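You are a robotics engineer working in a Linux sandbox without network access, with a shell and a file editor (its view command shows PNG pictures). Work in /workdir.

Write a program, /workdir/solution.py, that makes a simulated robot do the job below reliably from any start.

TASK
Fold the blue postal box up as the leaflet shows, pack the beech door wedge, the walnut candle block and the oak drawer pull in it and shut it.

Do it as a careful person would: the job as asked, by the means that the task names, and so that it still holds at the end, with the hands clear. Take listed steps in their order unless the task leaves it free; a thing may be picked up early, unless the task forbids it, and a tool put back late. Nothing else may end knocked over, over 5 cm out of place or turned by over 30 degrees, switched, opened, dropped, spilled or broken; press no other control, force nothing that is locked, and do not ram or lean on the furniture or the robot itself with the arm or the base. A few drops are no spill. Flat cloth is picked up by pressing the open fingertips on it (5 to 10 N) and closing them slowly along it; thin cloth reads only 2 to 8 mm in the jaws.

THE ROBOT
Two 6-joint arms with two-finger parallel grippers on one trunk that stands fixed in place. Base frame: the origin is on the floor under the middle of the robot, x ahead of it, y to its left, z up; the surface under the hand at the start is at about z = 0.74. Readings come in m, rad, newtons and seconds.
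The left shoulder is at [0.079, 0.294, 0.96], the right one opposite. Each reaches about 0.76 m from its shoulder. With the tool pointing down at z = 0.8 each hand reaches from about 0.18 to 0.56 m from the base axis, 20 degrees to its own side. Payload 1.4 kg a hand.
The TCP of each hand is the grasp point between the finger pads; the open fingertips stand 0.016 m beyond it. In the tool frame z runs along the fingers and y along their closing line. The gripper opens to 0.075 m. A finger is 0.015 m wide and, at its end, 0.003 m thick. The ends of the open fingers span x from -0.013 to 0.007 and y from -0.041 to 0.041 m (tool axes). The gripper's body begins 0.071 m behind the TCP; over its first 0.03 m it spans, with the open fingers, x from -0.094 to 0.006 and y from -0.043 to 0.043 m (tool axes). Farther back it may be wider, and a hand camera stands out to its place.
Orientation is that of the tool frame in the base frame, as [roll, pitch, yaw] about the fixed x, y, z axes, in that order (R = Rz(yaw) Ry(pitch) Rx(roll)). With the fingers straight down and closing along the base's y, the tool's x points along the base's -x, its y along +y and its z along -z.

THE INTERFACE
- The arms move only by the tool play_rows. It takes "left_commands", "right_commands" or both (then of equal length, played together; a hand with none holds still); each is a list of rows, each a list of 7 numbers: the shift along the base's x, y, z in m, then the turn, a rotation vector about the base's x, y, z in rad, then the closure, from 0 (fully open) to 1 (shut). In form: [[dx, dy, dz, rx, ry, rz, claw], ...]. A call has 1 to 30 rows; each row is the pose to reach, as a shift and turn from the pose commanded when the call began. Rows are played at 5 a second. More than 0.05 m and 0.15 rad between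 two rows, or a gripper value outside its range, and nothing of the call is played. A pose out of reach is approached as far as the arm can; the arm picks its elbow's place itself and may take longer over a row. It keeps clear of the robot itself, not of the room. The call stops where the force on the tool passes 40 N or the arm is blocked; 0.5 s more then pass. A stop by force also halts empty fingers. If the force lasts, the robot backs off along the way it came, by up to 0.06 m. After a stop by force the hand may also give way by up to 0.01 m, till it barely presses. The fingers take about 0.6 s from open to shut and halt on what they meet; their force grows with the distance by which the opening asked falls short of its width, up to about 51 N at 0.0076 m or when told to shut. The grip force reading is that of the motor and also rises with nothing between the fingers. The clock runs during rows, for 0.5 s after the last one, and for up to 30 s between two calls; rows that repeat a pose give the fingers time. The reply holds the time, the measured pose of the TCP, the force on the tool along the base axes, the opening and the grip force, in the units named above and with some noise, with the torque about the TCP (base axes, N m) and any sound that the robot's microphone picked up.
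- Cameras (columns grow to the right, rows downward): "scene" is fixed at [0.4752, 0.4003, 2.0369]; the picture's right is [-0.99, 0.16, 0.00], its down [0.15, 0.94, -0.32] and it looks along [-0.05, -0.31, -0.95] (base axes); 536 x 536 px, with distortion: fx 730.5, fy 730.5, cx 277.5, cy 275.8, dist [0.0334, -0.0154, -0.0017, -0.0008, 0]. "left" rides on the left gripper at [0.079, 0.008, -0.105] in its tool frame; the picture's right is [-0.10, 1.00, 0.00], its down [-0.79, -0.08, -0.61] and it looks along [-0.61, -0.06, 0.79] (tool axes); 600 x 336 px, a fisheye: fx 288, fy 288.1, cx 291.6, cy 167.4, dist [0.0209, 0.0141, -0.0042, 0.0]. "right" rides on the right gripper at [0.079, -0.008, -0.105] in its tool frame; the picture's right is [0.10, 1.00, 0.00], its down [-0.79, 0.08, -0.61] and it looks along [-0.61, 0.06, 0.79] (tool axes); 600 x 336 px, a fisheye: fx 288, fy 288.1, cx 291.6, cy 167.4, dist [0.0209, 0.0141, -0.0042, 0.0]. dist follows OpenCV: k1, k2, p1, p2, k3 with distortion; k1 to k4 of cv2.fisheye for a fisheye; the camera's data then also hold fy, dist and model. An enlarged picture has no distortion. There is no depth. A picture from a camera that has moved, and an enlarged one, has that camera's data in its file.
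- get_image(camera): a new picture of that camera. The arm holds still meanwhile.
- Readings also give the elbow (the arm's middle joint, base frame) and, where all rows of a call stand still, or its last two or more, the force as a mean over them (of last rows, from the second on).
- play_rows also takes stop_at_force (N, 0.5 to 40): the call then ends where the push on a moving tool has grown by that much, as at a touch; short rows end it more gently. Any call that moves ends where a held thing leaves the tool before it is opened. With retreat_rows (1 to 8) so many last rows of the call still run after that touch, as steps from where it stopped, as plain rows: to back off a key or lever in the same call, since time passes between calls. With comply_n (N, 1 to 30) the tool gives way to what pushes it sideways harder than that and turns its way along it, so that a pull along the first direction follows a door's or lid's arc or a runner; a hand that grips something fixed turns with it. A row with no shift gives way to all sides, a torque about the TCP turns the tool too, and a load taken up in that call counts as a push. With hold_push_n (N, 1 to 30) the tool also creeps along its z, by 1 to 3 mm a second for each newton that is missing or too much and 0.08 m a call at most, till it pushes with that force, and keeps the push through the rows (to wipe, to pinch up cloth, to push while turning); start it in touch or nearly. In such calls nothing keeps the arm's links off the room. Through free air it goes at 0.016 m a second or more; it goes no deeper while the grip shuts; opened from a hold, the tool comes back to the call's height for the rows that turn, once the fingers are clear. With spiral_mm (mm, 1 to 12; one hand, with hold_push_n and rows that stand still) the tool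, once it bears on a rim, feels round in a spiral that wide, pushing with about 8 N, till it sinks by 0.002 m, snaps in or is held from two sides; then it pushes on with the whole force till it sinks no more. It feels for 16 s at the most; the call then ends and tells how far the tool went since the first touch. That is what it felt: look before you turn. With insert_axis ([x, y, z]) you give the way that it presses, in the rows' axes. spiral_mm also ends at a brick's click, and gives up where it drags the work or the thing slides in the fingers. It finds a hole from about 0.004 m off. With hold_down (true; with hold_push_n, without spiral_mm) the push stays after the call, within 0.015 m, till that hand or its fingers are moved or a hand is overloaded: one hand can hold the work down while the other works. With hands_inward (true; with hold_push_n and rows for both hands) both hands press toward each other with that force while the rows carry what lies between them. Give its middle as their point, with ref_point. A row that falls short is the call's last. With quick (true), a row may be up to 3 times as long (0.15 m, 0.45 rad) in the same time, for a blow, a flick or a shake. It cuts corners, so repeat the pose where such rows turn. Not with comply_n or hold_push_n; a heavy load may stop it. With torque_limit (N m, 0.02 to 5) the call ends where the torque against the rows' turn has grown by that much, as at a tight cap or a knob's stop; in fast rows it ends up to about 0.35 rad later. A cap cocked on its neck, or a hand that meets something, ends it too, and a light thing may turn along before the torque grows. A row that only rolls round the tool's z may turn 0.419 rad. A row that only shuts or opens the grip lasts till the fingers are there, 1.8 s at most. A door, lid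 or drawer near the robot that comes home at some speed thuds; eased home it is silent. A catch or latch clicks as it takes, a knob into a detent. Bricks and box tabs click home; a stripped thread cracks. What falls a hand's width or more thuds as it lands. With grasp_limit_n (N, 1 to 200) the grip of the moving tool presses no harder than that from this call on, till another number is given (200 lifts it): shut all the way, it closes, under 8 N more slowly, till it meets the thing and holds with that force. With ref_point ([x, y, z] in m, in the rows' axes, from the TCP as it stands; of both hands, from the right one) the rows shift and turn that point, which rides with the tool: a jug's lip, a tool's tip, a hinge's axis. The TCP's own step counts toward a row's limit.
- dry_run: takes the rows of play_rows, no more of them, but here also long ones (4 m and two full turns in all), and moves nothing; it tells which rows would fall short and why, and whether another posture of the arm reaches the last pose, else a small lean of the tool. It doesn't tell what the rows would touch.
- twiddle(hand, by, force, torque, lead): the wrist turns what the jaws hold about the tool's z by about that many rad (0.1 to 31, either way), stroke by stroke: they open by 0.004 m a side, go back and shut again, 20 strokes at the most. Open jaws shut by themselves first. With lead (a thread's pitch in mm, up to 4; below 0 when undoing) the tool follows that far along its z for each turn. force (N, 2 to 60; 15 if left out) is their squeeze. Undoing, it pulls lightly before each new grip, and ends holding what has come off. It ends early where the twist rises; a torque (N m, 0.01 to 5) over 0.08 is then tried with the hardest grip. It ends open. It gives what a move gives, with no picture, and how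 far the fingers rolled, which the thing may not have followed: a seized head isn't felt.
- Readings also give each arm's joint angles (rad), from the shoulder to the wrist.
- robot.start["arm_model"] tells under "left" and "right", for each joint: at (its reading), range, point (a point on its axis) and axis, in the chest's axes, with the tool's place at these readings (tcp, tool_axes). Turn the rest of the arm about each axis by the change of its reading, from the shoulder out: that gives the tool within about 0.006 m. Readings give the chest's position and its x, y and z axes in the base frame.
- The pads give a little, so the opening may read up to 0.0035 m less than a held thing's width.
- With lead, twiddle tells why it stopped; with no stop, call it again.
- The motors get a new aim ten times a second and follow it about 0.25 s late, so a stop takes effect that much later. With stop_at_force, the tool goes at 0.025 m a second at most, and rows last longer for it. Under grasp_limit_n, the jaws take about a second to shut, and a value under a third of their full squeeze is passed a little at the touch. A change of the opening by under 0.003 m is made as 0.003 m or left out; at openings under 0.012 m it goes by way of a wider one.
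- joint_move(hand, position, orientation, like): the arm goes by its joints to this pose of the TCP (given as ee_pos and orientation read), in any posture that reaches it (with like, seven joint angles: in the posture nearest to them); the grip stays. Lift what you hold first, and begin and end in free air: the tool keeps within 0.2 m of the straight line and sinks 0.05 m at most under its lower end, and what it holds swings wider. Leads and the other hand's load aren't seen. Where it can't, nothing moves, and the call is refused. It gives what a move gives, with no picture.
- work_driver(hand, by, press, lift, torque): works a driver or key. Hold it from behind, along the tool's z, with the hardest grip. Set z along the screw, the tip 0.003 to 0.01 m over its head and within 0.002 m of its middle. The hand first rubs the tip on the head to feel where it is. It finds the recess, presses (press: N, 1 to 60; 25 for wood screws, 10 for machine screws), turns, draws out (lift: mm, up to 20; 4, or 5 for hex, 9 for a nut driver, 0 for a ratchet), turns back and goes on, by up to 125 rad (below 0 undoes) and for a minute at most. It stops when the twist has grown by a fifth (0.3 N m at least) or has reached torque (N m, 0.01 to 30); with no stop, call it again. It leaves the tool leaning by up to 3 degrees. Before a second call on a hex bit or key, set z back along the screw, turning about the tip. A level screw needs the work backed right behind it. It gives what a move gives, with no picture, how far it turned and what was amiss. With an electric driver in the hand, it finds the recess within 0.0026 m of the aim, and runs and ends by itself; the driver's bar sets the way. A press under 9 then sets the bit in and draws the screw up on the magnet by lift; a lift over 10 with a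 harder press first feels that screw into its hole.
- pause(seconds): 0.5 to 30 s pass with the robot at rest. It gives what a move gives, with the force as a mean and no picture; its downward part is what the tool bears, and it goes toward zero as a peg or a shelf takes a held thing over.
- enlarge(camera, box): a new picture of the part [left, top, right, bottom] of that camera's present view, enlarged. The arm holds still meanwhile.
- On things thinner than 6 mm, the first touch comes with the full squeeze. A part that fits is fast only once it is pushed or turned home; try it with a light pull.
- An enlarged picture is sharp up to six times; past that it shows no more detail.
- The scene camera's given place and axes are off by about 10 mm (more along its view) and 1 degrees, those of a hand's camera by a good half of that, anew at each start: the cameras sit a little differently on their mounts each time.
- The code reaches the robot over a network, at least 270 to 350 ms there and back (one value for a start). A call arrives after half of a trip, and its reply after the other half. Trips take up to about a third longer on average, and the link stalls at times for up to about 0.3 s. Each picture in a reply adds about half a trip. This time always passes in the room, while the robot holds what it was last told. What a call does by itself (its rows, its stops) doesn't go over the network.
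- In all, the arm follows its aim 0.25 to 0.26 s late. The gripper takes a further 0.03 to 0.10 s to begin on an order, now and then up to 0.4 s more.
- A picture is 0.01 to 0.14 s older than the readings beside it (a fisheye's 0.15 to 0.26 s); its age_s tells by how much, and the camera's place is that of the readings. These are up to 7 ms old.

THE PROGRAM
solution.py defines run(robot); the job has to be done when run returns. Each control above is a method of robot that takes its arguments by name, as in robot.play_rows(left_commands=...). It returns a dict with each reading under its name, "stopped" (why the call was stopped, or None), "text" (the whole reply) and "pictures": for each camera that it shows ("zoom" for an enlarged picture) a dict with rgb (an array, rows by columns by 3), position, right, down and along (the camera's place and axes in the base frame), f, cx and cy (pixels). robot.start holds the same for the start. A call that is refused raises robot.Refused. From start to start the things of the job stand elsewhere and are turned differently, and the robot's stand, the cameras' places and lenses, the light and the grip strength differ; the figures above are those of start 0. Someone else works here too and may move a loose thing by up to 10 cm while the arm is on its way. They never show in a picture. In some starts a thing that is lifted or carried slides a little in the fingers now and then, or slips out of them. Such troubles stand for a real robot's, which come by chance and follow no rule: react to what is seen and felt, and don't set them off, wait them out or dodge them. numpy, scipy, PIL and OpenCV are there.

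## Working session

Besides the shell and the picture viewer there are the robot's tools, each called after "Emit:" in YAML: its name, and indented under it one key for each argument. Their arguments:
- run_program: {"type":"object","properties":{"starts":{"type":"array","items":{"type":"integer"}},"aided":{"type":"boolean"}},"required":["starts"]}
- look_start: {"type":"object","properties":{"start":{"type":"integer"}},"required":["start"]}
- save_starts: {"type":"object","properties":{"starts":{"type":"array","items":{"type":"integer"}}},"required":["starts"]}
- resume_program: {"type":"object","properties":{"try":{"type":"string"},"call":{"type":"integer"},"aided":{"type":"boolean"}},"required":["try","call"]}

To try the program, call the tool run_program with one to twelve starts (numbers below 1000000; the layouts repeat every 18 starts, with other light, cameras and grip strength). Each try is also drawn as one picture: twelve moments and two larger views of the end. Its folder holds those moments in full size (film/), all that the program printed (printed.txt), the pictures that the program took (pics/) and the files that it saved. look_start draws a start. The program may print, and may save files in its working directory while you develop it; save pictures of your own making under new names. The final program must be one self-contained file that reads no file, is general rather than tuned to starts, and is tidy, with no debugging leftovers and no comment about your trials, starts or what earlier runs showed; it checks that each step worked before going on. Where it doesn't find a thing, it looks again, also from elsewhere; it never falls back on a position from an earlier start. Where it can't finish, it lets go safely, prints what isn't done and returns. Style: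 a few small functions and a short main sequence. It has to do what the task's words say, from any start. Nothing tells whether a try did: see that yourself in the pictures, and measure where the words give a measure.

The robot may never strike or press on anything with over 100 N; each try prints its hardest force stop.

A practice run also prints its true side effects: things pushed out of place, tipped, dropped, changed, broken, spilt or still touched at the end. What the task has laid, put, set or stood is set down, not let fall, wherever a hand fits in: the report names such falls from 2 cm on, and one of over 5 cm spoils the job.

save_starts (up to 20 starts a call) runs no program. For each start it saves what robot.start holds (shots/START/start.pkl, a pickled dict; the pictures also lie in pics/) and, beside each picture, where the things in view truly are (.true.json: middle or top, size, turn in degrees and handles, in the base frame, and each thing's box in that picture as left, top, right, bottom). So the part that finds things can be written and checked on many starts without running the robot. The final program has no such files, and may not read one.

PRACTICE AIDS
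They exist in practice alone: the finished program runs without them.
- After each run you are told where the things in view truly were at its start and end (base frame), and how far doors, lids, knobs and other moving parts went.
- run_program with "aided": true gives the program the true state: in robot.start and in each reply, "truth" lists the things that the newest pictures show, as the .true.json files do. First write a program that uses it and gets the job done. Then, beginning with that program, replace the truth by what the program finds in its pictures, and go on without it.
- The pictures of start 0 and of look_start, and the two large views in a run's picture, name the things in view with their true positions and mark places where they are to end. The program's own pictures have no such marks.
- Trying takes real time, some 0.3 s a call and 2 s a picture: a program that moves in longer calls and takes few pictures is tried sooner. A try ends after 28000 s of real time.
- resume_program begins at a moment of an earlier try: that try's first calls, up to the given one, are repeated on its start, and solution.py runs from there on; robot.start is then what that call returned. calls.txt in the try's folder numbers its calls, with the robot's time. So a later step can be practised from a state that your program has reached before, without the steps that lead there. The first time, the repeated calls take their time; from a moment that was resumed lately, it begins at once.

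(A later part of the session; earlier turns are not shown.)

```bash
cd /workdir; cat src/n_main.py src/i_bench.py src/d_box.py
```

```text
# ---------------------------------------------------------------- the job

STEPS = [("finding the things", calibrate),
         ("folding the side walls up", lambda bench: fold_each(bench, ["side+", "side-"], nip_task, nip_up)),
         ("folding the ears in", lambda bench: fold_each(bench, [name for name in NAMES if kind(name) == "ear"], ear_task, fold_ear)),
         ("folding the front wall up", raise_front),
         ("rolling the inner wall in", roll_front),
         ("folding the wings and the flap up", lambda bench: fold_each(bench, ["wing+", "wing-", "flap"], nip_task, nip_up)),
         ("folding the back wall up", raise_back),
         ("packing the drawer pull", partial(pack, "oak")),
         ("packing the door wedge", partial(pack, "beech")),
         ("packing the candle block", partial(pack, "walnut")),
         ("shutting the lid", shut_lid)]


def attempt(bench, step, tries=5):
    """Does a step; where it goes wrong, lets go, looks again and starts it over. Tells whether it got done."""
    for k in range(tries):
        bench.whim = 0.012 if k else 0.001
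        try:
            if k:
                bench.let_go()
            if k and step is not calibrate:
                bench.look()
            step(bench)
            return True
        except (Failed, bench.hands.robot.Refused) as trouble:
            print(trouble)
    return False


def run(robot):
    bench = Bench(robot)
    left = list(dropwhile(lambda step: attempt(bench, step[1]), STEPS))
    with suppress(Failed, robot.Refused):
        bench.let_go()
    print("Not done: " + ", ".join(what for what, _ in left) if left else "The box is folded, packed and shut.")


# ---------------------------------------------------------------- the bench

HOME = np.array([0.4, 0.0])      # where the middle of the blank is best worked on


def grown(block, by):
    return block[0], block[1] - by, block[2] + by


def item_block(name, T):
    return T, SIZES[name] * np.array([-0.5, -0.5, 0]), SIZES[name] * np.array([0.5, 0.5, 1])


class Bench:
    """The hands, and what is known of the things before them."""

    def __init__(self, robot):
        self.hands = Hands(robot)
        self.scene = np.eye(4)           # takes the scene camera's given pose to its true one
        self.box, self.guesses = Box(flat_pose(*TABLE_MIDDLE)), []      # guesses: angles that the next look may find
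        self.locked = {}                 # angles of the creases that the folded walls hold fast
        self.bends = Counter()           # how often each panel was bent all the way
        self.items, self.packed = {}, {}                                # poses on the table, and in the box
        self.leaflet, self.table, self.mirrors = [], None, [1, -1]
        self.margin = 0.03               # round all things, for as long as the arms' errors aren't known
        self.rng, self.whim = np.random.default_rng(0), 0.001           # whim: how much chance has to say in a plan

    def things(self, but=None):
        blocks = self.leaflet + [item_block(name, T) for name, T in self.items.items() if name != but]
        return [CHEST, COLUMN] + [grown(block, self.margin) for block in blocks]

    def contents(self):
        return [item_block(name, self.box.T @ T) for name, T in self.packed.items()]

    def scene_view(self, points=None, doubt=(0.003, 0.001)):
        """The scene camera's view, enlarged round some points if they are given."""
        picture = self.hands.robot.start["pictures"]["scene"]
        size = np.array(picture["rgb"].shape[1::-1])
        if points is None:
            picture = self.hands.picture("scene")
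        else:
            pixels = project(picture, self.scene @ camera_pose(picture), points)
            half = np.clip(np.ptp(pixels, axis=0).max() / 2 + 12, 45, size.min() / 2)
            middle = np.clip((pixels.min(0) + pixels.max(0)) / 2, half, size - half)
            picture = self.hands.enlarged(np.r_[middle - half, middle + half])
        return View(picture, self.scene @ camera_pose(picture), doubt)

    def hand_view(self, arm):
        self.hands.restate(arm)
        return View(self.hands.picture(arm.side), arm.camera(), (0.0007, 0.003))

    def expect(self, name, likely, low, high):
        """Tells the next look at what angle a crease is likely to rest, and between which ones for sure."""
        self.box.angles[name] = likely
        self.guesses = [{name: angle} for angle in np.arange(max(low, 0), high, 0.002 / min(depth(name) * len(family(name)), 0.12))]

    def look(self, arm=None):
        """Finds the box's place and angles anew, above all as a hand in free air sees them; gives how far it has moved."""
        views = [self.hand_view(arm)] if arm else []
        views.append(self.scene_view(apply(self.box.T, self.box.corners())))
        box, share = track(views, self.box, self.guesses, self.locked)
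        if share < 0.45:
            views.append(self.scene_view())
            rough = find_box(views, self.box, place_of(self.box.T), [0.15, 0.15, rad(48)])
            box, share = max([(box, share)] + [track(views, rough, self.guesses, self.locked) for _ in [rough] if rough], key=lambda found: found[1])
        if share < 0.2:
            raise Failed("the box isn't to be seen")
        moved = np.abs(apply(inv(self.box.T) @ box.T, self.box.corners()) - self.box.corners()).max()
        self.box, self.guesses = box, []
        return moved

    def travel(self, poses, widths=None):
        """Takes hands through free air to poses, or to joint angles."""
        goals = {arm: arm.solve(T)[0] if np.ndim(T) == 2 else T for arm, T in poses.items()}
        self.hands.swing(route(self.hands.arms, goals, widths or {}, self.things(), self.box.blocks(), self.rng), widths)

    def stand_by(self):
        self.travel({arm: standby(arm) for arm in self.hands.arms})

    def let_go(self):
        """Takes both hands back from whatever they touch, and out of the way."""
        for arm in self.hands.arms:
            if arm.tip()[2, 3] < TABLE + 0.12:
                self.hands.grip(arm, arm.width + 0.012, grasp_limit_n=200)
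                with suppress(Failed):
                    self.hands.withdraw(arm, HOVER)
        self.stand_by()

    def plan_at(self, T, task):
        """The best plan for a task with the box standing at T."""
        return choose(self.hands.arms, Box(T, self.box.angles), self.things(), self.table, task)

    def free_ways(self, starts, ends, slack=0.001):
        """Whether the box can slide in a straight line from each of some places (x, y, yaw) to the other."""
        edges = apply(flat_pose(*np.linspace(starts, ends, 9).T), self.box.edges())
        clear = np.array([gaps((edges, 0.01), [grown(block, -0.01 * (X + Y))]).min(-1) for block in self.things()])
        return (clear >= np.minimum(clear[..., :1], [0] + [0.015] * 7 + [0.025]) - slack).all((0, -1))

    def places(self):
        """Where the box can slide to, what speaks against each place, and the first stop on the way there."""
        here = place_of(self.box.T)
        spots = np.r_[HOME, here[2]] + grid([0.14, 0.27, rad(72)], [0.02, 0.03, rad(12)])
        spots = spots[inside(self.table, apply(flat_pose(*spots.T), self.box.corners(["floor"]))).min(-1) > 0]
        spots = spots[gaps((apply(flat_pose(*spots.T), self.box.corners()), 0), self.things()).min(-1) > 0.015]
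        direct = self.free_ways(here, spots)
        stops, ways = spots.copy(), np.where(direct, np.linalg.norm((spots - here) * [1, 1, 0.2], axis=1), np.inf)
        for k in self.rng.permutation(np.flatnonzero(direct))[:12]:
            onward = 0.15 + ways[k] + np.linalg.norm((spots - spots[k]) * [1, 1, 0.2], axis=1)
            better = np.flatnonzero(onward < ways)
            better = better[self.free_ways(spots[k], spots[better])]
            stops[better], ways[better] = spots[k], onward[better]
        T, stops, ways = (values[ways < np.inf] for values in (flat_pose(*spots.T), flat_pose(*stops.T), ways))
        astray = np.linalg.norm(apply(T, [0.04 * Y])[:, 0, :2] - HOME, axis=1) + 0.2 * np.abs(T[:, 0, 1])
        return T, 0.025 * (ways + astray - astray.min(initial=1)), stops

    def better_place(self, task, room, enough):
        """Where the box is worth sliding next for a task that has so much room now, or None."""
        places, costs, stops = self.places()
        best = min(room + 0.003, enough) - 0.02 * (room < 0), None
        hope = np.minimum(hopes(self.hands.arms, places, self.table, task.works), 0.014) - costs
        for k in np.argsort(-hope)[:50]:
            if hope[k] < best[0] + 0.002:
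                break
            there = self.plan_at(places[k], task).room
            if there > room + 0.002 and min(there, 0.014) - costs[k] > best[0]:
                best = min(there, 0.014) - costs[k], stops[k]
        return best[1]

    def plan(self, task):
        """The best plan for a task, if need be after the box is slid to a better place."""
        task = task._replace(works=[work._replace(cost=work.cost + self.rng.uniform(0, self.whim)) for work in task.works])
        plan = self.plan_at(self.box.T, task)
        for enough in np.minimum(task.enough, [1, 0.001, 0.001, 0.001]):
            log("plan", task.moving[:1], plan.room, describe(plan))
            if plan.room >= enough or (place := self.better_place(task, plan.room, enough)) is None:
                break
            slide(self, place)
            plan = self.plan_at(self.box.T, task)
        if plan.room < -0.006:
            raise Failed("the hands have no room")
        return plan

    def begin(self, plan, gap=0):
        """Brings the working hand to its start, and has the other one press the card down or keep away."""
        arm, other, first = plan.arm, self.hands.other(plan.arm), plan.work.strokes[0]
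        aside = standby(other) if plan.hold is None else backed(self.box.T @ plan.hold, HOVER)
        self.travel({arm: self.box.T @ first.poses[0], other: aside}, {arm: first.widths[0], other: gap})
        if self.look(arm) > 0.03:
            raise Failed("the box has been moved")
        if plan.hold is not None:
            down = self.box.T @ plan.hold
            self.hands.line(other, [raised(backed(down, 0.004), 0.005), down, down, down], 0.06, push=np.outer([0, -1, -5, -10], Z))

    def do(self, arm, s, **options):
        """Makes a stroke; one that ends in free air is taken to its end even after a stop."""
        poses = self.box.T @ s.poses
        reply = self.hands.line(arm, poses, s.speed, s.widths, wrench(s.pushes, self.box.T[:3, :3]), **options)
        if reply["stopped"] and not s.pushes[-1].any():
            self.hands.line(arm, [arm.tip(), poses[-1]], s.speed, s.widths[-1], **options)

    def do_both(self, strokes):
        """Takes both hands at once to the ends of their strokes."""
        self.hands.together({arm: (self.box.T @ s.poses[-1], s.widths[-1], wrench(s.pushes[-1], self.box.T[:3, :3]))
                             for arm, s in strokes.items()})

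    def place(self, arm, name, side=0):
        """Where a hand's fingertips are in the frame of a crease: their middle, or the inner (-1) or outer (1) one."""
        T = inv(self.box.T @ self.box.crease(name)) @ arm.tip()
        return T[:3, 3] + side * T[:3, 1] * np.sign(T[0, 1]) * arm.width / 2 - corner_drop(T[:3, :3]) * Z

    def end(self, plan):
        """Has the holding hand let go, and looks at what has come of the work."""
        if plan.hold is not None:
            self.hands.withdraw(self.hands.other(plan.arm), HOVER)
        self.look(plan.arm)


def box_grips(bench):
    """Ways to take the box along, by a wall or by pressing on its floor: the fingertips' pose, opening and push."""
    box, grips = bench.box, []
    turns = [upright(yaw) @ about(1, pitch) for yaw in (np.pi / 2, -np.pi / 2) for pitch in rad([0, 25, -25])]
    for wall in ("side+", "side-"):
        if box.angles[wall] > rad(70):
            grips += [(box.crease(wall) @ pose(R, arc(0.033, box.angles[wall], along)[0]), 0.028, 0, wall)
                      for R in turns for along in (0, 0.04, -0.04)]
    if not grips:
        grips = [(pose(about(2, yaw) @ R, [u, v, CARD + corner_drop(R)]), 0.06, 13, "floor")
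                 for R in turns for yaw in rad([0, 45, 90, 135]) for u, v in ((0, 0), (0.04, 0), (-0.04, 0), (0, 0.04))]
    return [(T, width, press) for T, width, press, held in grips
            if gaps(hand_balls(width, box.T @ T), box.blocks(set(PANELS) - {held}) + bench.contents()).min() > 0.001]


def slide(bench, goal):
    """Slides the box to another place, unless a look shows that something has got in the way."""
    def way():
        return inv(bench.box.T) @ between(bench.box.T, goal, np.linspace(0, 1, 7))
    review(bench)
    here, works = place_of(bench.box.T), []
    if not bench.free_ways(here, here + wrap(place_of(goal) - here), 0.005):
        return
    for grip, width, press in box_grips(bench):
        poses = np.array([raised(grip, 0.05), *(way() @ grip), raised(way()[-1] @ grip, 0.05)])
        works.append(Work([Stroke(poses, np.full(9, width), wrench(np.outer([0] + [-press] * 7 + [0], Z)), 0.08)],
                          None, None, 0.002 * abs(grip[2, 0]), (grip, width, press)))
    plan = bench.plan(Task(works, NAMES, enough=-1))
    hands, arm, (grip, width, press) = bench.hands, plan.arm, plan.work.how
    bench.begin(plan)
    poses = bench.box.T @ way() @ grip
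    hands.line(arm, [raised(poses[0], 0.005), poses[0], poses[0]], 0.07, push=np.outer([0, 0.2, 1], -press * Z))
    if not press:
        hands.grip(arm, 0, grasp_limit_n=15)
    bench.box.T = goal
    hands.line(arm, poses, 0.07, push=press * (0.25 * unit(poses[-1, :3, 3] - poses[0, :3, 3] + 0.01 * Z) - Z))
    hands.grip(arm, width, grasp_limit_n=200)
    hands.withdraw(arm, 0.05)
    bench.look(arm)


# ---------------------------------------------------------------- the box

def mirrored(half):
    return half + [(-u, v) for u, v in half[::-1]]


def box_panels():
    """Name: (parent, a point of the crease, outward direction, outline), flat, from the floor's middle.

    u runs across the blank and v toward the lid; the figures are in mm."""
    panels = {
        "floor": (None, (0, 0), (0, 1), mirrored([(86.5, -81.5), (86.5, 81.5)])),
        "front": ("floor", (0, -81.5), (0, -1), mirrored([(88, -132.3), (88, -81.5)])),
        "rim": ("front", (0, -132.3), (0, -1), mirrored([(84, -139.2), (84, -132.3)])),
        "inner": ("rim", (0, -139.2), (0, -1), mirrored([(80.9, -188.3), (83.7, -139.2)])),
        "back": ("floor", (0, 81.5), (0, 1), mirrored([(86.4, 81.5), (86.4, 132.5)])),
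        "lid": ("back", (0, 132.5), (0, 1), mirrored([(82.5, 132.5), (82.5, 285.3)])),
        "flap": ("lid", (0, 285.3), (0, 1), mirrored([(77, 285.3), (65.5, 327.5)]))}
    ear = [(89.8, 78.5), (135.6, 78.5), (135.6, 118), (125.9, 137.3), (89.8, 137.3)]
    wing = [(82, 138.4), (89.5, 139.7), (98.5, 145.6), (106.5, 154), (116, 168.6), (124.6, 185.6),
            (124.6, 261.7), (82, 278)]
    for s, tag in ((1, "+"), (-1, "-")):
        wall = [(86.5, -78.5), (137.4, -78.5), (137.4, 78.5), (86.5, 78.5)]
        panels["side" + tag] = ("floor", (86.5 * s, 0), (s, 0), [(u * s, v) for u, v in wall][::s])
        panels["wing" + tag] = ("lid", (82 * s, 0), (s, 0), [(u * s, v) for u, v in wing][::s])
        for e, end in ((1, "back ear"), (-1, "front ear")):
            panels[end + tag] = ("side" + tag, (0, 78.5 * e), (0, e), [(u * s, v * e) for u, v in ear][::s * e])
    return {name: (parent, np.r_[np.array(at) / 1e3, CARD / 2], np.r_[out, 0.0], np.array(outline) / 1e3)
            for name, (parent, at, out, outline) in panels.items()}


PANELS = box_panels()


class Box:
    """Where the box stands and how far each crease is folded."""

    def __init__(self, T, angles=None):
        self.T, self.angles = T, dict.fromkeys(PANELS, 0.0) | (angles or {})

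    def frame(self, name):
        """Takes points of the flat blank's panel to where they are now."""
        parent, at, out, _ = PANELS[name]
        if parent is None:
            return self.T
        R = turn(np.cross(out, Z) * self.angles[name])
        return self.frame(parent) @ pose(R, at - R @ at)

    def frames(self):
        return np.array([self.frame(name) for name in PANELS])

    def folded(self, angles):
        return Box(self.T, self.angles | angles)

    def crease(self, name):
        """The frame of a panel's crease in that of the box: x leads on into the unfolded panel, z to the inside."""
        parent, at, out, _ = PANELS[name]
        return inv(self.T) @ self.frame(parent) @ pose(np.c_[out, np.cross(Z, out), Z], at)

    def corners(self, names=PANELS):
        """Of these panels, in the box's frame."""
        local = Box(np.eye(4), self.angles)
        return np.vstack([apply(local.frame(n), np.c_[PANELS[n][3], 0 * PANELS[n][3][:, 0]]) for n in names])

    def edges(self):
        """Points along all edges, in the box's frame."""
        return apply(Box(np.eye(4), self.angles).frames()[OWNERS[::5]], EDGES[::5, None, :3])[:, 0]

    def blocks(self, names=PANELS):
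        """Blocks round those of these panels that don't lie on the table."""
        blocks = [(self.frame(n), np.r_[PANELS[n][3].min(0), 0], np.r_[PANELS[n][3].max(0), CARD]) for n in names]
        return [(T, low, high) for T, low, high in blocks if T[2, 2] < 0.99 or T[2, 3] > TABLE + 0.01]


def depth(name):
    """How far a panel reaches from its crease."""
    _, at, out, outline = PANELS[name]
    return ((outline - at[:2]) @ out[:2]).max()


def family(name):
    """A panel and all that hang on it."""
    return [name] + [n for child, panel in PANELS.items() if panel[0] == name for n in family(child)]


def edge_points(name, step=0.005):
    """Points round a flat panel, the outward direction at each, and whether the card is cut there."""
    outline, found = np.pad(PANELS[name][3], ((0, 0), (0, 1))), []
    creases = [panel[1:3] for other, panel in PANELS.items() if panel[0] and name in (other, panel[0])]
    for a, b in zip(outline, np.roll(outline, -1, 0)):
        count, along = int((np.linalg.norm(b - a) - 0.001) / step), unit(b - a)
        cut = not any(abs((a - at) @ out) + abs((b - at) @ out) < 0.002 for at, out in creases)
        for p in (a + b) / 2 + np.outer(np.arange(count) - (count - 1) / 2, along * step):
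            if not (p[1] < -0.188 and 0.028 < abs(p[0]) < 0.067):       # the tabs stand out here
                found.append(np.r_[p, np.cross(along, Z), cut])
    return np.array(found)


def bounds(name):
    """The half planes whose common part is a flat panel."""
    outline = PANELS[name][3]
    normals = unit(np.roll(outline, -1, 0) - outline)[:, ::-1] * [1, -1]
    return np.resize(np.c_[normals, (normals * outline).sum(1)], (8, 3))


NAMES = list(PANELS)
EDGES = np.vstack([edge_points(name) for name in NAMES])
OWNERS = np.concatenate([[k] * len(edge_points(name)) for k, name in enumerate(NAMES)])
BOUNDS = np.array([bounds(name) for name in NAMES])
MOVES = np.array([[name in family(crease) for crease in NAMES[1:]] for name in NAMES])
```

```bash
cd /workdir; cp -r src /tmp/src_ctx14_start; cat src/a_base.py src/f_move.py src/g_shape.py src/h_plan.py
```

```text
from collections import Counter, namedtuple
from contextlib import suppress
from copy import copy
from functools import partial
from itertools import dropwhile, product

import cv2
import numpy as np
from scipy.ndimage import map_coordinates
from scipy.optimize import least_squares
from scipy.spatial.transform import Rotation

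TABLE = 0.74
CARD = 0.003
TIP = 0.018                      # where the fingertips touch, beyond the TCP
JAW = 0.075
X, Y, Z = np.eye(3)
rad = np.radians


class Failed(Exception):
    """A step of the job can't be done."""


# ---------------------------------------------------------------- poses

def turn(vector):
    return Rotation.from_rotvec(vector).as_matrix()


def turn_of(R):
    return Rotation.from_matrix(R).as_rotvec()


def about(axis, angle):
    """Rotations about the x, y or z axis (0, 1, 2) by an array of angles."""
    i, j = (axis + 1) % 3, (axis + 2) % 3
    R = np.zeros(np.shape(angle) + (3, 3))
    R[..., axis, axis] = 1
    R[..., i, i] = R[..., j, j] = np.cos(angle)
    R[..., j, i] = np.sin(angle)
    R[..., i, j] = -R[..., j, i]
    return R


def pose(R=np.eye(3), p=np.zeros(3)):
    R, p = np.asarray(R, float), np.asarray(p, float)
    T = np.zeros(np.broadcast_shapes(R.shape[:-2], p.shape[:-1]) + (4, 4))
    T[..., :3, :3], T[..., :3, 3], T[..., 3, 3] = R, p, 1
    return T


def small_pose(x):
    return pose(turn(x[3:6]), x[:3])


def flat_pose(x, y, yaw):
    return pose(about(2, yaw), np.stack([x, y, TABLE + 0 * x], -1))


def raised(T, height):
    return pose(p=height * Z) @ T


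def backed(T, by):
    return T @ pose(p=-by * Z)


def apply(T, points):
    return np.asarray(points) @ np.swapaxes(T[..., :3, :3], -1, -2) + (T[..., None, :3, 3] if T.ndim > 2 else T[:3, 3])


def unit(v):
    return v / np.linalg.norm(v, axis=-1, keepdims=True)


def heading(angle):
    return np.stack([np.cos(angle), np.sin(angle), 0 * angle], -1)


def azimuth(v):
    return np.arctan2(v[..., 1], v[..., 0])


def wrap(angle):
    return (angle + np.pi) % (2 * np.pi) - np.pi


def upright(yaw):
    """Fingers down, with the camera's side of the hand toward the heading yaw."""
    return about(2, yaw) @ np.diag([1.0, -1.0, -1.0])


def leaning(yaw, toward, lean):
    """As upright, with the hand's top leant toward a heading."""
    return about(2, toward) @ about(1, lean) @ upright(yaw - toward)


def wrench(push, R=np.eye(3)):
    """A force followed by a torque (none, if only a force is given), turned by R."""
    push = np.asarray(push, float)
    return np.concatenate([push[..., :3] @ R.T, push[..., 3:] @ R.T if push.shape[-1] > 3 else 0 * push], -1)


inv = np.linalg.inv


# ---------------------------------------------------------------- moving

def between(A, B, fractions):
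    s = np.asarray(fractions)[:, None]
    return pose(turn(s * turn_of(B[:3, :3] @ A[:3, :3].T)) @ A[:3, :3], A[:3, 3] + s * (B[:3, 3] - A[:3, 3]))


def timed(poses, forces, speed):
    """Poses a row apart along a way through the given ones, and their places among those.

    A repeated pose lasts a row, and a force is built up gently."""
    lengths = [max(np.linalg.norm(B[:3, 3] - A[:3, 3]) / speed, np.linalg.norm(turn_of(B[:3, :3] @ A[:3, :3].T))
                   / min(0.55, 8 * speed), 0.2 * np.allclose(A, B), 1e-6) for A, B in zip(poses, poses[1:])]
    marks = np.r_[0, np.cumsum(np.maximum(lengths, np.diff(np.sqrt(np.linalg.norm(forces, axis=1) + 1)) / 2.5))]
    steps = np.r_[np.ones(int(np.ceil(marks[-1] * 5 - 0.4))), 0.4]
    times = np.cumsum(steps) / steps.sum() * marks[-1]
    places = np.interp(times, marks, np.arange(len(poses)))
    legs = np.minimum(places.astype(int), len(lengths) - 1)
    return np.array([between(poses[k], poses[k + 1], [s - k])[0] for k, s in zip(legs, places)]), places


def resampled(values, places):
    return np.array([np.interp(places, np.arange(len(values)), column) for column in np.transpose(values)]).T


class Hands:
    """Both arms, moved in true coordinates."""

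    def __init__(self, robot):
        self.robot = robot
        self.arms = self.left, self.right = Arm(robot.start, "left"), Arm(robot.start, "right")
        self.clicks, self.astray = 0, set()

    def take(self, reply):
        for arm in self.arms:
            arm.take(reply)
            if reply.get("stopped"):
                arm.rest()
        if reply.get("stopped") or "out of reach" in reply["text"]:
            self.astray = set(self.arms)
        self.clicks += str(reply.get("heard", "")).count("click")
        return reply

    def play(self, paths, claws=None, pushes=None, **options):
        """Plays joint paths, a row for each entry, for one arm or both."""
        count = max(len(path) for path in paths.values())
        plans = {}
        for arm, path in paths.items():
            index = np.minimum(np.arange(count), len(path) - 1)
            path = np.asarray(path)[index]
            push = np.broadcast_to((pushes or {}).get(arm, 0.0), (index[-1] + 1, 6))[index]
            aims = np.clip(arm.aims(path) + arm.strain(path, push), *(arm.range + [.004, -.004]).T)
            arm.goal, arm.push = path[-1], push[-1]
            plans[arm] = np.c_[aims, np.broadcast_to((claws or {}).get(arm, arm.claw), index[-1] + 1)[index].clip(0, 1)]
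        return self.send(plans, **options)

    def send(self, plans, **options):
        plans = spaced(plans)
        for first in range(0, len(next(iter(plans.values()))), 30):
            part = {arm: plan[first:first + 30] for arm, plan in plans.items()}
            rows = {arm.side + "_commands": arm.rows(plan[:, :6], plan[:, 6]) for arm, plan in part.items()}
            reply = self.robot.play_rows(**rows, **options)
            for arm, plan in part.items():
                arm.aim, arm.claw = plan[-1, :6], plan[-1, 6]
            if self.take(reply)["stopped"]:
                break
        return reply

    def line(self, arm, poses, speed=0.12, width=None, push=np.zeros(3), rest=1, hold=0, **options):
        """Takes the fingertips along straight lines through poses, with an opening and a push at each.

        With hold, the other hand presses down that hard, and against the push."""
        claw = arm.claw if width is None else 1 - np.asarray(width) / JAW
        extras = np.c_[np.broadcast_to(claw, len(poses)), np.broadcast_to(wrench(push), (len(poses), 6))]
        extras = np.vstack([np.r_[arm.claw, arm.push], extras])
        steps, places = timed([arm.tip(arm.goal), *poses], extras[:, 1:4], speed)
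        (path, margin), extras = arm.solve(steps), resampled(extras, places)
        if margin[-1] < -0.02:
            raise Failed("a hand can't reach")
        index = np.minimum(np.arange(len(path) + rest), len(path) - 1)
        paths, pushes = {arm: path[index]}, {arm: extras[index, 1:]}
        if hold:
            other = self.other(arm)
            paths[other], pushes[other] = other.goal + 0 * paths[arm], wrench(pushes[arm][:, :3] * [-0.6, -0.6, 0] - hold * Z)
        return self.play(paths, {arm: extras[index, 0]}, pushes, **options)

    def together(self, ends):
        """Takes both hands at once along short lines, each to a pose with an opening and a push."""
        shares = np.array([0.2, 0.4, 0.6, 0.8, 1, 1])
        return self.play({arm: arm.solve(between(arm.tip(arm.goal), T, shares))[0] for arm, (T, _, _) in ends.items()},
                         {arm: 1 - width / JAW for arm, (_, width, _) in ends.items()},
                         {arm: arm.push + np.outer(shares, push - arm.push) for arm, (_, _, push) in ends.items()})

    def grip(self, arm, width, **options):
        """Opens or shuts the fingers of a hand that stands still."""
        return self.send({arm: np.tile(np.r_[arm.aim, 1 - np.clip(width / JAW, 0, 1)], (2, 1))}, **options)

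    def withdraw(self, arm, by):
        """Takes a hand back from what it touches."""
        T = arm.tip()
        self.line(arm, [T, raised(T, 0.005), backed(raised(T, 0.005), by)], 0.1)

    def swing(self, ways, widths=None):
        """Takes arms through free air by their joints, together, through the given joint angles."""
        ways = {arm: np.vstack([arm.goal, way]) for arm, way in ways.items()}
        fine = np.linspace(0, len(next(iter(ways.values()))) - 1, 121)
        seconds = 1e-6
        for arm, way in ways.items():
            T = arm.read(resampled(way, fine))
            seconds = np.maximum(seconds, np.maximum(
                np.linalg.norm(np.diff(T[:, :3, 3], axis=0), axis=1) / 0.2,
                np.linalg.norm(turn_of(T[1:, :3, :3] @ np.swapaxes(T[:-1, :3, :3], 1, 2)), axis=1) / 0.65))
        steps = np.r_[0.6, np.ones(int(seconds.sum() * 5)), 0.5, 0.2, 0]
        places = np.interp(np.cumsum(steps) / steps.sum() * seconds.sum(), np.r_[0, np.cumsum(seconds)], fine)
        reply = self.play({arm: resampled(way, places) for arm, way in ways.items()},
                          {arm: 1 - width / JAW for arm, width in (widths or {}).items()})
        if reply["stopped"] and "left the tool" not in reply["stopped"]:
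            raise Failed("an arm was stopped on its way")
        for arm in ways:
            self.restate(arm)

    def restate(self, arm):
        """After a stop, tells a hand in free air its aim outright, as the rows only count on from the last one."""
        if arm in self.astray:
            T = arm.read(arm.aim) @ pose(p=-TIP * Z)
            self.take(self.robot.joint_move(hand=arm.side, position=T[:3, 3].tolist(), like=np.insert(arm.aim, 2, 0).tolist(),
                                            orientation=Rotation.from_matrix(T[:3, :3]).as_euler("xyz").tolist()))
            self.astray.discard(arm)

    def other(self, arm):
        return self.left if arm is self.right else self.right

    def settle(self, arm, T, within=0.001, tries=3):
        """Corrects the hand's place in free air till it is within so much of the pose."""
        for _ in range(tries):
            if np.linalg.norm(arm.tip()[:3, 3] - T[:3, 3]) < within:
                break
            self.send({arm: np.tile(np.r_[arm.nudged(arm.solve(T)[0]), arm.claw], (2, 1))})

    def wait(self, seconds):
        self.take(self.robot.pause(seconds=seconds))

    def picture(self, camera):
        return self.take(self.robot.get_image(camera=camera))["pictures"][camera]

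    def enlarged(self, box):
        return self.take(self.robot.enlarge(camera="scene", box=[int(edge) for edge in box]))["pictures"]["zoom"]


def spaced(plans):
    """Puts rows in between wherever a step would be too long for the robot."""
    plans = {arm: np.vstack([np.r_[arm.aim, arm.claw], plan]) for arm, plan in plans.items()}
    need = 0
    for arm, plan in plans.items():
        T = arm.read(plan[:, :6]) @ pose(p=-TIP * Z)
        need = np.maximum.reduce([need + 0 * plan[1:, 0], np.linalg.norm(np.diff(T[:, :3, 3], axis=0), axis=1) / 0.047,
                                  np.linalg.norm(turn_of(T[1:, :3, :3] @ np.swapaxes(T[:-1, :3, :3], 1, 2)), axis=1) / 0.144])
    at = np.concatenate([k + np.arange(1, n + 1) / n for k, n in enumerate(need.astype(int) + 1)])
    return {arm: resampled(plan, at) for arm, plan in plans.items()}


# ---------------------------------------------------------------- clearances

def beads(a, b, r0, r1, n):
    return np.linspace([*a, r0], [*b, r1], n) / 1e3


# Balls (x, y, z, radius) in the fingertips' frame that fill one finger and the rest of a hand.
FINGER = np.vstack([beads((3.5, 1, -2), (2, 4, -28), 2, 4.5, 3), beads((-3.5, 1, -2), (-22, 4, -28), 2, 4.5, 3),
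                    beads((0, 7, -42), (-29, 7, -42), 7.5, 7, 2), beads((-4, 10, -57), (-46, 10, -57), 11, 10, 3),
                    beads((-5, 12, -74), (-85, 12, -76), 12, 11, 4)])
HAND = np.vstack([beads((-7, y, -95), (-79, y, -95), 17, 17, 4) for y in (-28, 0, 28)]
                 + [beads((-44, 0, -124), (-44, 0, -194), 31, 31, 3), beads((-82, 0, -117), (-82, 0, -117), 18, 18, 1),
                    beads((5, 0, -133), (55, 0, -133), 12, 12, 3), beads((85, 0, -130), (85, 0, -130), 21, 21, 1)])
EXTREMES = [3, 11, 14, 19]       # the balls of a hand that stand out farthest
TIPS = 12                        # so many of an arm's balls, the first ones, are meant to touch things
CHEST = (np.eye(4), np.array([-0.16, -0.46, 0.79]), np.array([0.169, 0.46, 0.848]))
COLUMN = (np.eye(4), np.array([-0.09, -0.08, 0]), np.array([0.09, 0.08, 0.8]))


def hand_balls(width, T, load=Arm.load):
    """Middles and radii of the balls that fill a hand with its fingertips at T."""
    sides = np.tile([1, -1], len(FINGER))[:, None]
    hand = np.vstack([np.repeat(FINGER, 2, 0) * np.c_[sides ** 2, sides, sides ** 2, sides ** 2], HAND, load])
    spread = np.multiply.outer(width, np.vstack([sides * Y / 2, np.zeros((len(hand) - len(sides), 3))]))
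    return apply(T, hand[:, :3] + spread), hand[:, 3]


def arm_balls(arm, q, width):
    """Middles and radii of the balls that fill an arm, but for its shoulder."""
    q = q + arm.error[0]
    shoulder, elbow, fore, wrist = np.moveaxis(arm.skeleton(q)[0][..., None, :], -3, 0)
    across = heading(arm.sign * q[..., :1] + np.pi / 2)
    up, out = np.cross(unit(fore - elbow), across), np.cross(unit(wrist - fore), across)
    s = np.linspace(0, 1, 6)[:, None]
    links = np.concatenate([shoulder + (elbow - shoulder) * s[3:], elbow + (fore - elbow) * s + 0.058 * (1 - s) * up,
                            (fore + wrist) / 2, wrist + 0.052 * out], -2)
    hand, radii = hand_balls(width, arm.read(q), arm.load)
    middles = np.concatenate([hand, links], -2)
    radii = np.r_[radii, np.array([35, 40, 45, 42, 38, 35, 33, 33, 36, 34, 37]) / 1e3]
    return np.float32(apply(arm.footing(arm.error), middles)), np.float32(radii)


def gaps(balls, blocks):
    """How far each ball stays from the nearest of some blocks (pose, low corner, high corner)."""
    middles, radii = balls
    nearest = np.ones(middles.shape[:-1])
    for T, low, high in blocks:
        beyond = np.abs((middles - apply(T, (low + high) / 2)) @ T[:3, :3]) - (high - low) / 2
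        nearest = np.minimum(nearest, np.sqrt((np.maximum(beyond, 0) ** 2).sum(-1)))
    return nearest - radii


def ball_gap(a, b):
    """How far two sets of balls stay apart."""
    square = (a[0] ** 2).sum(-1)[..., :, None] + (b[0] ** 2).sum(-1)[..., None, :] - 2 * a[0] @ np.swapaxes(b[0], -1, -2)
    return ((np.sqrt(np.abs(square)) - b[1]).min(-1) - a[1]).min(-1)


def over_table(balls):
    return balls[0][..., 2] - balls[1] - TABLE


# ---------------------------------------------------------------- planning

Stroke = namedtuple("Stroke", "poses widths pushes speed")      # of the fingertips, in the box's frame
# The other hand may press at one of a work's holds, if it also reaches the later poses that go with that one.
Work = namedtuple("Work", "strokes holds press cost how later", defaults=(None,))
Task = namedtuple("Task", "works moving states enough", defaults=((), 0.006))   # states: angles that moving panels pass
Plan = namedtuple("Plan", "room arm work hold")                 # hold: the other hand's pose in the box's frame
AMPLE = 0.02                                                    # more room than this is no better
HOLD, HOVER = 15.0, 0.06                                        # the holding hand's push, and its height before
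HOLD_TURNS = np.array([(yaw, toward, lean) for yaw in rad(np.arange(0, 360, 24)) for lean in rad([12, 30, 45])
                       for toward in rad(np.arange(0, 360, 30 if lean > 0.3 else 90))])


def stroke(frame, R, points, widths, pushes=(0, 0, 0), speed=0.08, side=np.zeros(3)):
    """The pad of the finger on that side (with none, the middle) goes through points of a frame."""
    points = np.atleast_2d(points)
    widths = np.broadcast_to(widths, len(points))
    aside = R[..., 1] * np.sign(R[..., 1] @ side)[..., None] * widths[:, None] / 2
    return Stroke(frame @ pose(R, points - aside), widths, wrench(pushes, frame[:3, :3]) + np.zeros((len(points), 6)), speed)


def chain(*strokes):
    return Stroke(*(np.concatenate([s[k] for s in strokes]) for k in range(3)), strokes[0].speed)


def arc(radius, angles, along=0.0):
    """Points round a crease, in its frame."""
    angles = np.atleast_1d(angles)
    return np.c_[radius * np.cos(angles), along + 0 * angles, radius * np.sin(angles)]


def corner_drop(R):
    """How far the fingertips' lowest corner lies under their middle."""
    return 0.006 * np.abs(R[..., 2, 0])


def elbow_room(arm, T, width, push, things, panels):
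    """The balls of an arm at some poses and at its aims for them, and the room that it has, in m or tens of rad."""
    q, margin = arm.solve(T)
    aim = q + arm.strain(q, push)
    balls, aimed = arm_balls(arm, q, width), arm_balls(arm, aim, width)
    margin = np.minimum.reduce([margin, arm.margin(aim), 2.25 - q[..., 2]])
    card = np.minimum(gaps(balls, panels), over_table(balls))[..., TIPS:].min(-1)
    give = np.linalg.norm(aimed[0][..., 0, :] - balls[0][..., 0, :], axis=-1)
    room = np.minimum.reduce([(margin - 0.03) / 10, card + 0.004, gaps(balls, things).min(-1) - 0.008,
                              gaps(aimed, [CHEST]).min(-1) - 0.008, (0.135 - give) / 2])
    return q, np.stack([balls[0], aimed[0]]), balls[1], room


def presses(points):
    """All the poses in which shut fingers may press on some points."""
    R = leaning(*HOLD_TURNS.T)
    return pose(R, np.array(points)[:, None] + corner_drop(R)[:, None] * Z).reshape(-1, 4, 4)


def best_hold(arm, box, work, things, table, panels, swept):
    """The best of a work's holds, clear of the balls that the other arm sweeps."""
    down, press = box.T @ work.holds, work.press
    cost = 0.006 * (1 + down[:, 2, 2]) + np.linspace(0, 0.002, len(down))
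    able = (arm.solve(down)[1] > 0.1) & (inside(table, down[:, :3, 3]) > 0.005)
    if work.later is not None:
        able &= (arm.solve(box.T @ work.later)[1] > 0.04).all(-1)
    best = -1, None
    if not able.any():
        return best
    down, cost = down[able], cost[able]
    _, middles, radii, room = elbow_room(arm, np.stack([down, backed(down, HOVER)]), 0, [[box.T[:3, :3] @ press], [0 * Z]], things, panels)
    room = np.minimum(room.min(0), AMPLE) - cost
    for batch in np.array_split(np.argsort(-room), len(room) // 40 + 1):
        if room[batch[0]] <= best[0] + 0.001:
            break
        apart = np.minimum(ball_gap((middles[:, 0, batch], radii), swept).min(0),
                           ball_gap((middles[0, 1, batch], radii), [part[:len(radii)] for part in swept]))
        score = np.minimum(room[batch], apart - 0.02 - cost[batch])
        if score.max() > best[0]:
            best = score.max(), inv(box.T) @ down[batch[score.argmax()]]
    return best


def joined(works):
    """The poses, openings and pushes of each work, as arrays."""
    return [np.array([np.concatenate([s[k] for s in work.strokes]) for work in works]) for k in range(3)]


def backing(table, T, pushes):
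    """The room that the table's edge leaves to fingertips that press down hard."""
    return np.where(pushes[..., 2] < -10, (inside(table, T[..., :3, 3]) - 0.015) / 2, 1)


def hopes(arms, places, table, works):
    """For each place of the box, the most room that the joints, the table and the robot's chest leave to any of the works."""
    poses, widths, pushes = joined(works)
    best = np.full(len(places), -1.0)
    for arm in arms:
        T = places[:, None, None] @ poses
        q, margin = arm.solve(T)
        room = np.minimum((np.minimum(margin, 2.25 - q[..., 2]) - 0.03) / 10, backing(table, T, pushes))
        room = np.minimum(room, gaps((apply(T, HAND[EXTREMES, :3]), HAND[EXTREMES, 3]), [CHEST]).min(-1) - 0.008)
        best = np.maximum(best, (np.minimum(room.min(-1), AMPLE) - [work.cost for work in works]).max(-1))
    return best


def choose(arms, box, things, table, task):
    """The arm and the way of working that leave the most room, with a hold for the other hand if one is asked for."""
    works, standing = task.works, box.blocks(set(PANELS) - set(task.moving))
    if not works:
        return Plan(-1, None, None, None)
    passing = standing + [block for angles in task.states for block in box.folded(angles).blocks(task.moving)]
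    poses, widths, pushes = joined(works)
    options = []
    for arm in arms:
        q, middles, radii, room = elbow_room(arm, box.T @ poses, widths, wrench(pushes, box.T[:3, :3]), things, standing)
        room = np.minimum(room, backing(table, box.T @ poses, pushes)).min(1)
        room = np.minimum(room, AMPLE) - [work.cost for work in works] - (np.abs(np.diff(q, axis=1)).max((1, 2)) > 2)
        options += [(room[k], arm, work, middles[:, k], radii) for k, work in enumerate(works)]
    best = Plan(-1, None, None, None)
    for room, arm, work, middles, radii in sorted(options, key=lambda option: -option[0])[:12]:
        if room <= max(best.room + 0.002, -0.015):
            break
        hold = None
        if work.holds is not None:
            other = arms[1 - arms.index(arm)]
            held, hold = best_hold(other, box, work, things, table, passing, outstanding(middles, radii))
            room = min(room, held - work.cost)
        if room > best.room:
            best = Plan(room, arm, work, hold)
    return best


def outstanding(middles, radii, count=7):
    """The balls of a few of an arm's postures, the first one first, that stand for all of them."""
    middles = middles.reshape(-1, len(radii), 3)
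    picked = [0]
    for _ in range(count - 1):
        picked.append(np.abs(middles[:, None] - middles[picked]).max((2, 3)).min(1).argmax())
    return middles[picked].reshape(-1, 3), np.tile(radii, count)


def standby(arm):
    """Joint angles with the hand out of the way, on its own side."""
    return arm.solve(pose(upright(np.pi + arm.aside), arm.foot * [1, 1, 0] + 0.26 * heading(arm.aside) + 0.98 * Z))[0]


def route(arms, goals, widths, things, panels, rng):
    """Joint angles for both arms to pass through on the way to their goals, clear of all things and of each other."""
    ends = np.array([[arm.goal for arm in arms], [goals.get(arm, arm.goal) for arm in arms]])
    free = np.array([arm in goals for arm in arms])[:, None]
    away = np.array([standby(arm) for arm in arms])
    best = np.inf, None
    for spread in (0, 0.1, 0.2, 0.3, 0.4, 0.4, 0.6, 0.6):
        count = 60 if spread else 1
        share = np.sort(rng.uniform(-0.3, 1.3, (count, 2, 2, 1)), 1).clip(0, 1) if spread else np.reshape([.3, .6], (1, 2, 1, 1))
        vias = ends[0] + share * (ends[1] - ends[0])
        vias += free * spread * (rng.uniform(0, 2, (count, 1, 2, 1)) ** 2 / 2 * (away - vias)
                                 + rng.normal(size=(count, 1, 2, 6)) * 0.6 - np.array([0, 1, 1, -2, 0, 0]) / 3)
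        ways = np.concatenate([np.broadcast_to(ends[:1], (count, 1, 2, 6)), vias, np.broadcast_to(ends[1:], (count, 1, 2, 6))], 1)
        q = np.concatenate([np.linspace(ways[:, k], ways[:, k + 1], 9, axis=1) for k in range(3)], 1)
        balls = [arm_balls(arm, q[:, :, k], max(arm.width, widths.get(arm, 0))) for k, arm in enumerate(arms)]
        tips = [arm_balls(arm, q[:, :, k], min(arm.width, widths.get(arm, JAW))) for k, arm in enumerate(arms)]
        rooms = [ball_gap(*balls) - 0.02]
        for k, arm in enumerate(arms):
            rooms += [gaps(balls[k], things).min(-1) - 0.01, np.minimum(gaps(balls[k], panels), over_table(balls[k])).min(-1),
                      gaps((tips[k][0][..., :TIPS, :], tips[k][1][:TIPS]), things + panels).min(-1), arm.margin(q[:, :, k]) / 5]
        rooms = np.array(rooms)
        lack = (np.minimum(np.minimum(rooms[..., :1], rooms[..., -1:]) - 0.003, 0.015) - rooms).max((0, 2)).clip(0)
        cost = 1000 * lack + (np.abs(np.diff(ways, axis=1)) * [2, 2, 1, 1, 1, 1]).max((2, 3)).sum(1)
        if cost.min() < best[0]:
            best = cost.min(), ways[cost.argmin()], lack[cost.argmin()]
        if best[2] < 0.001:
            break
    log("route", spread, best[0], best[2])
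    if best[2] > 0.012:
        raise Failed("no free way for the arms")
    return {arm: best[1][1:, k] for k, arm in enumerate(arms) if arm in goals}
```

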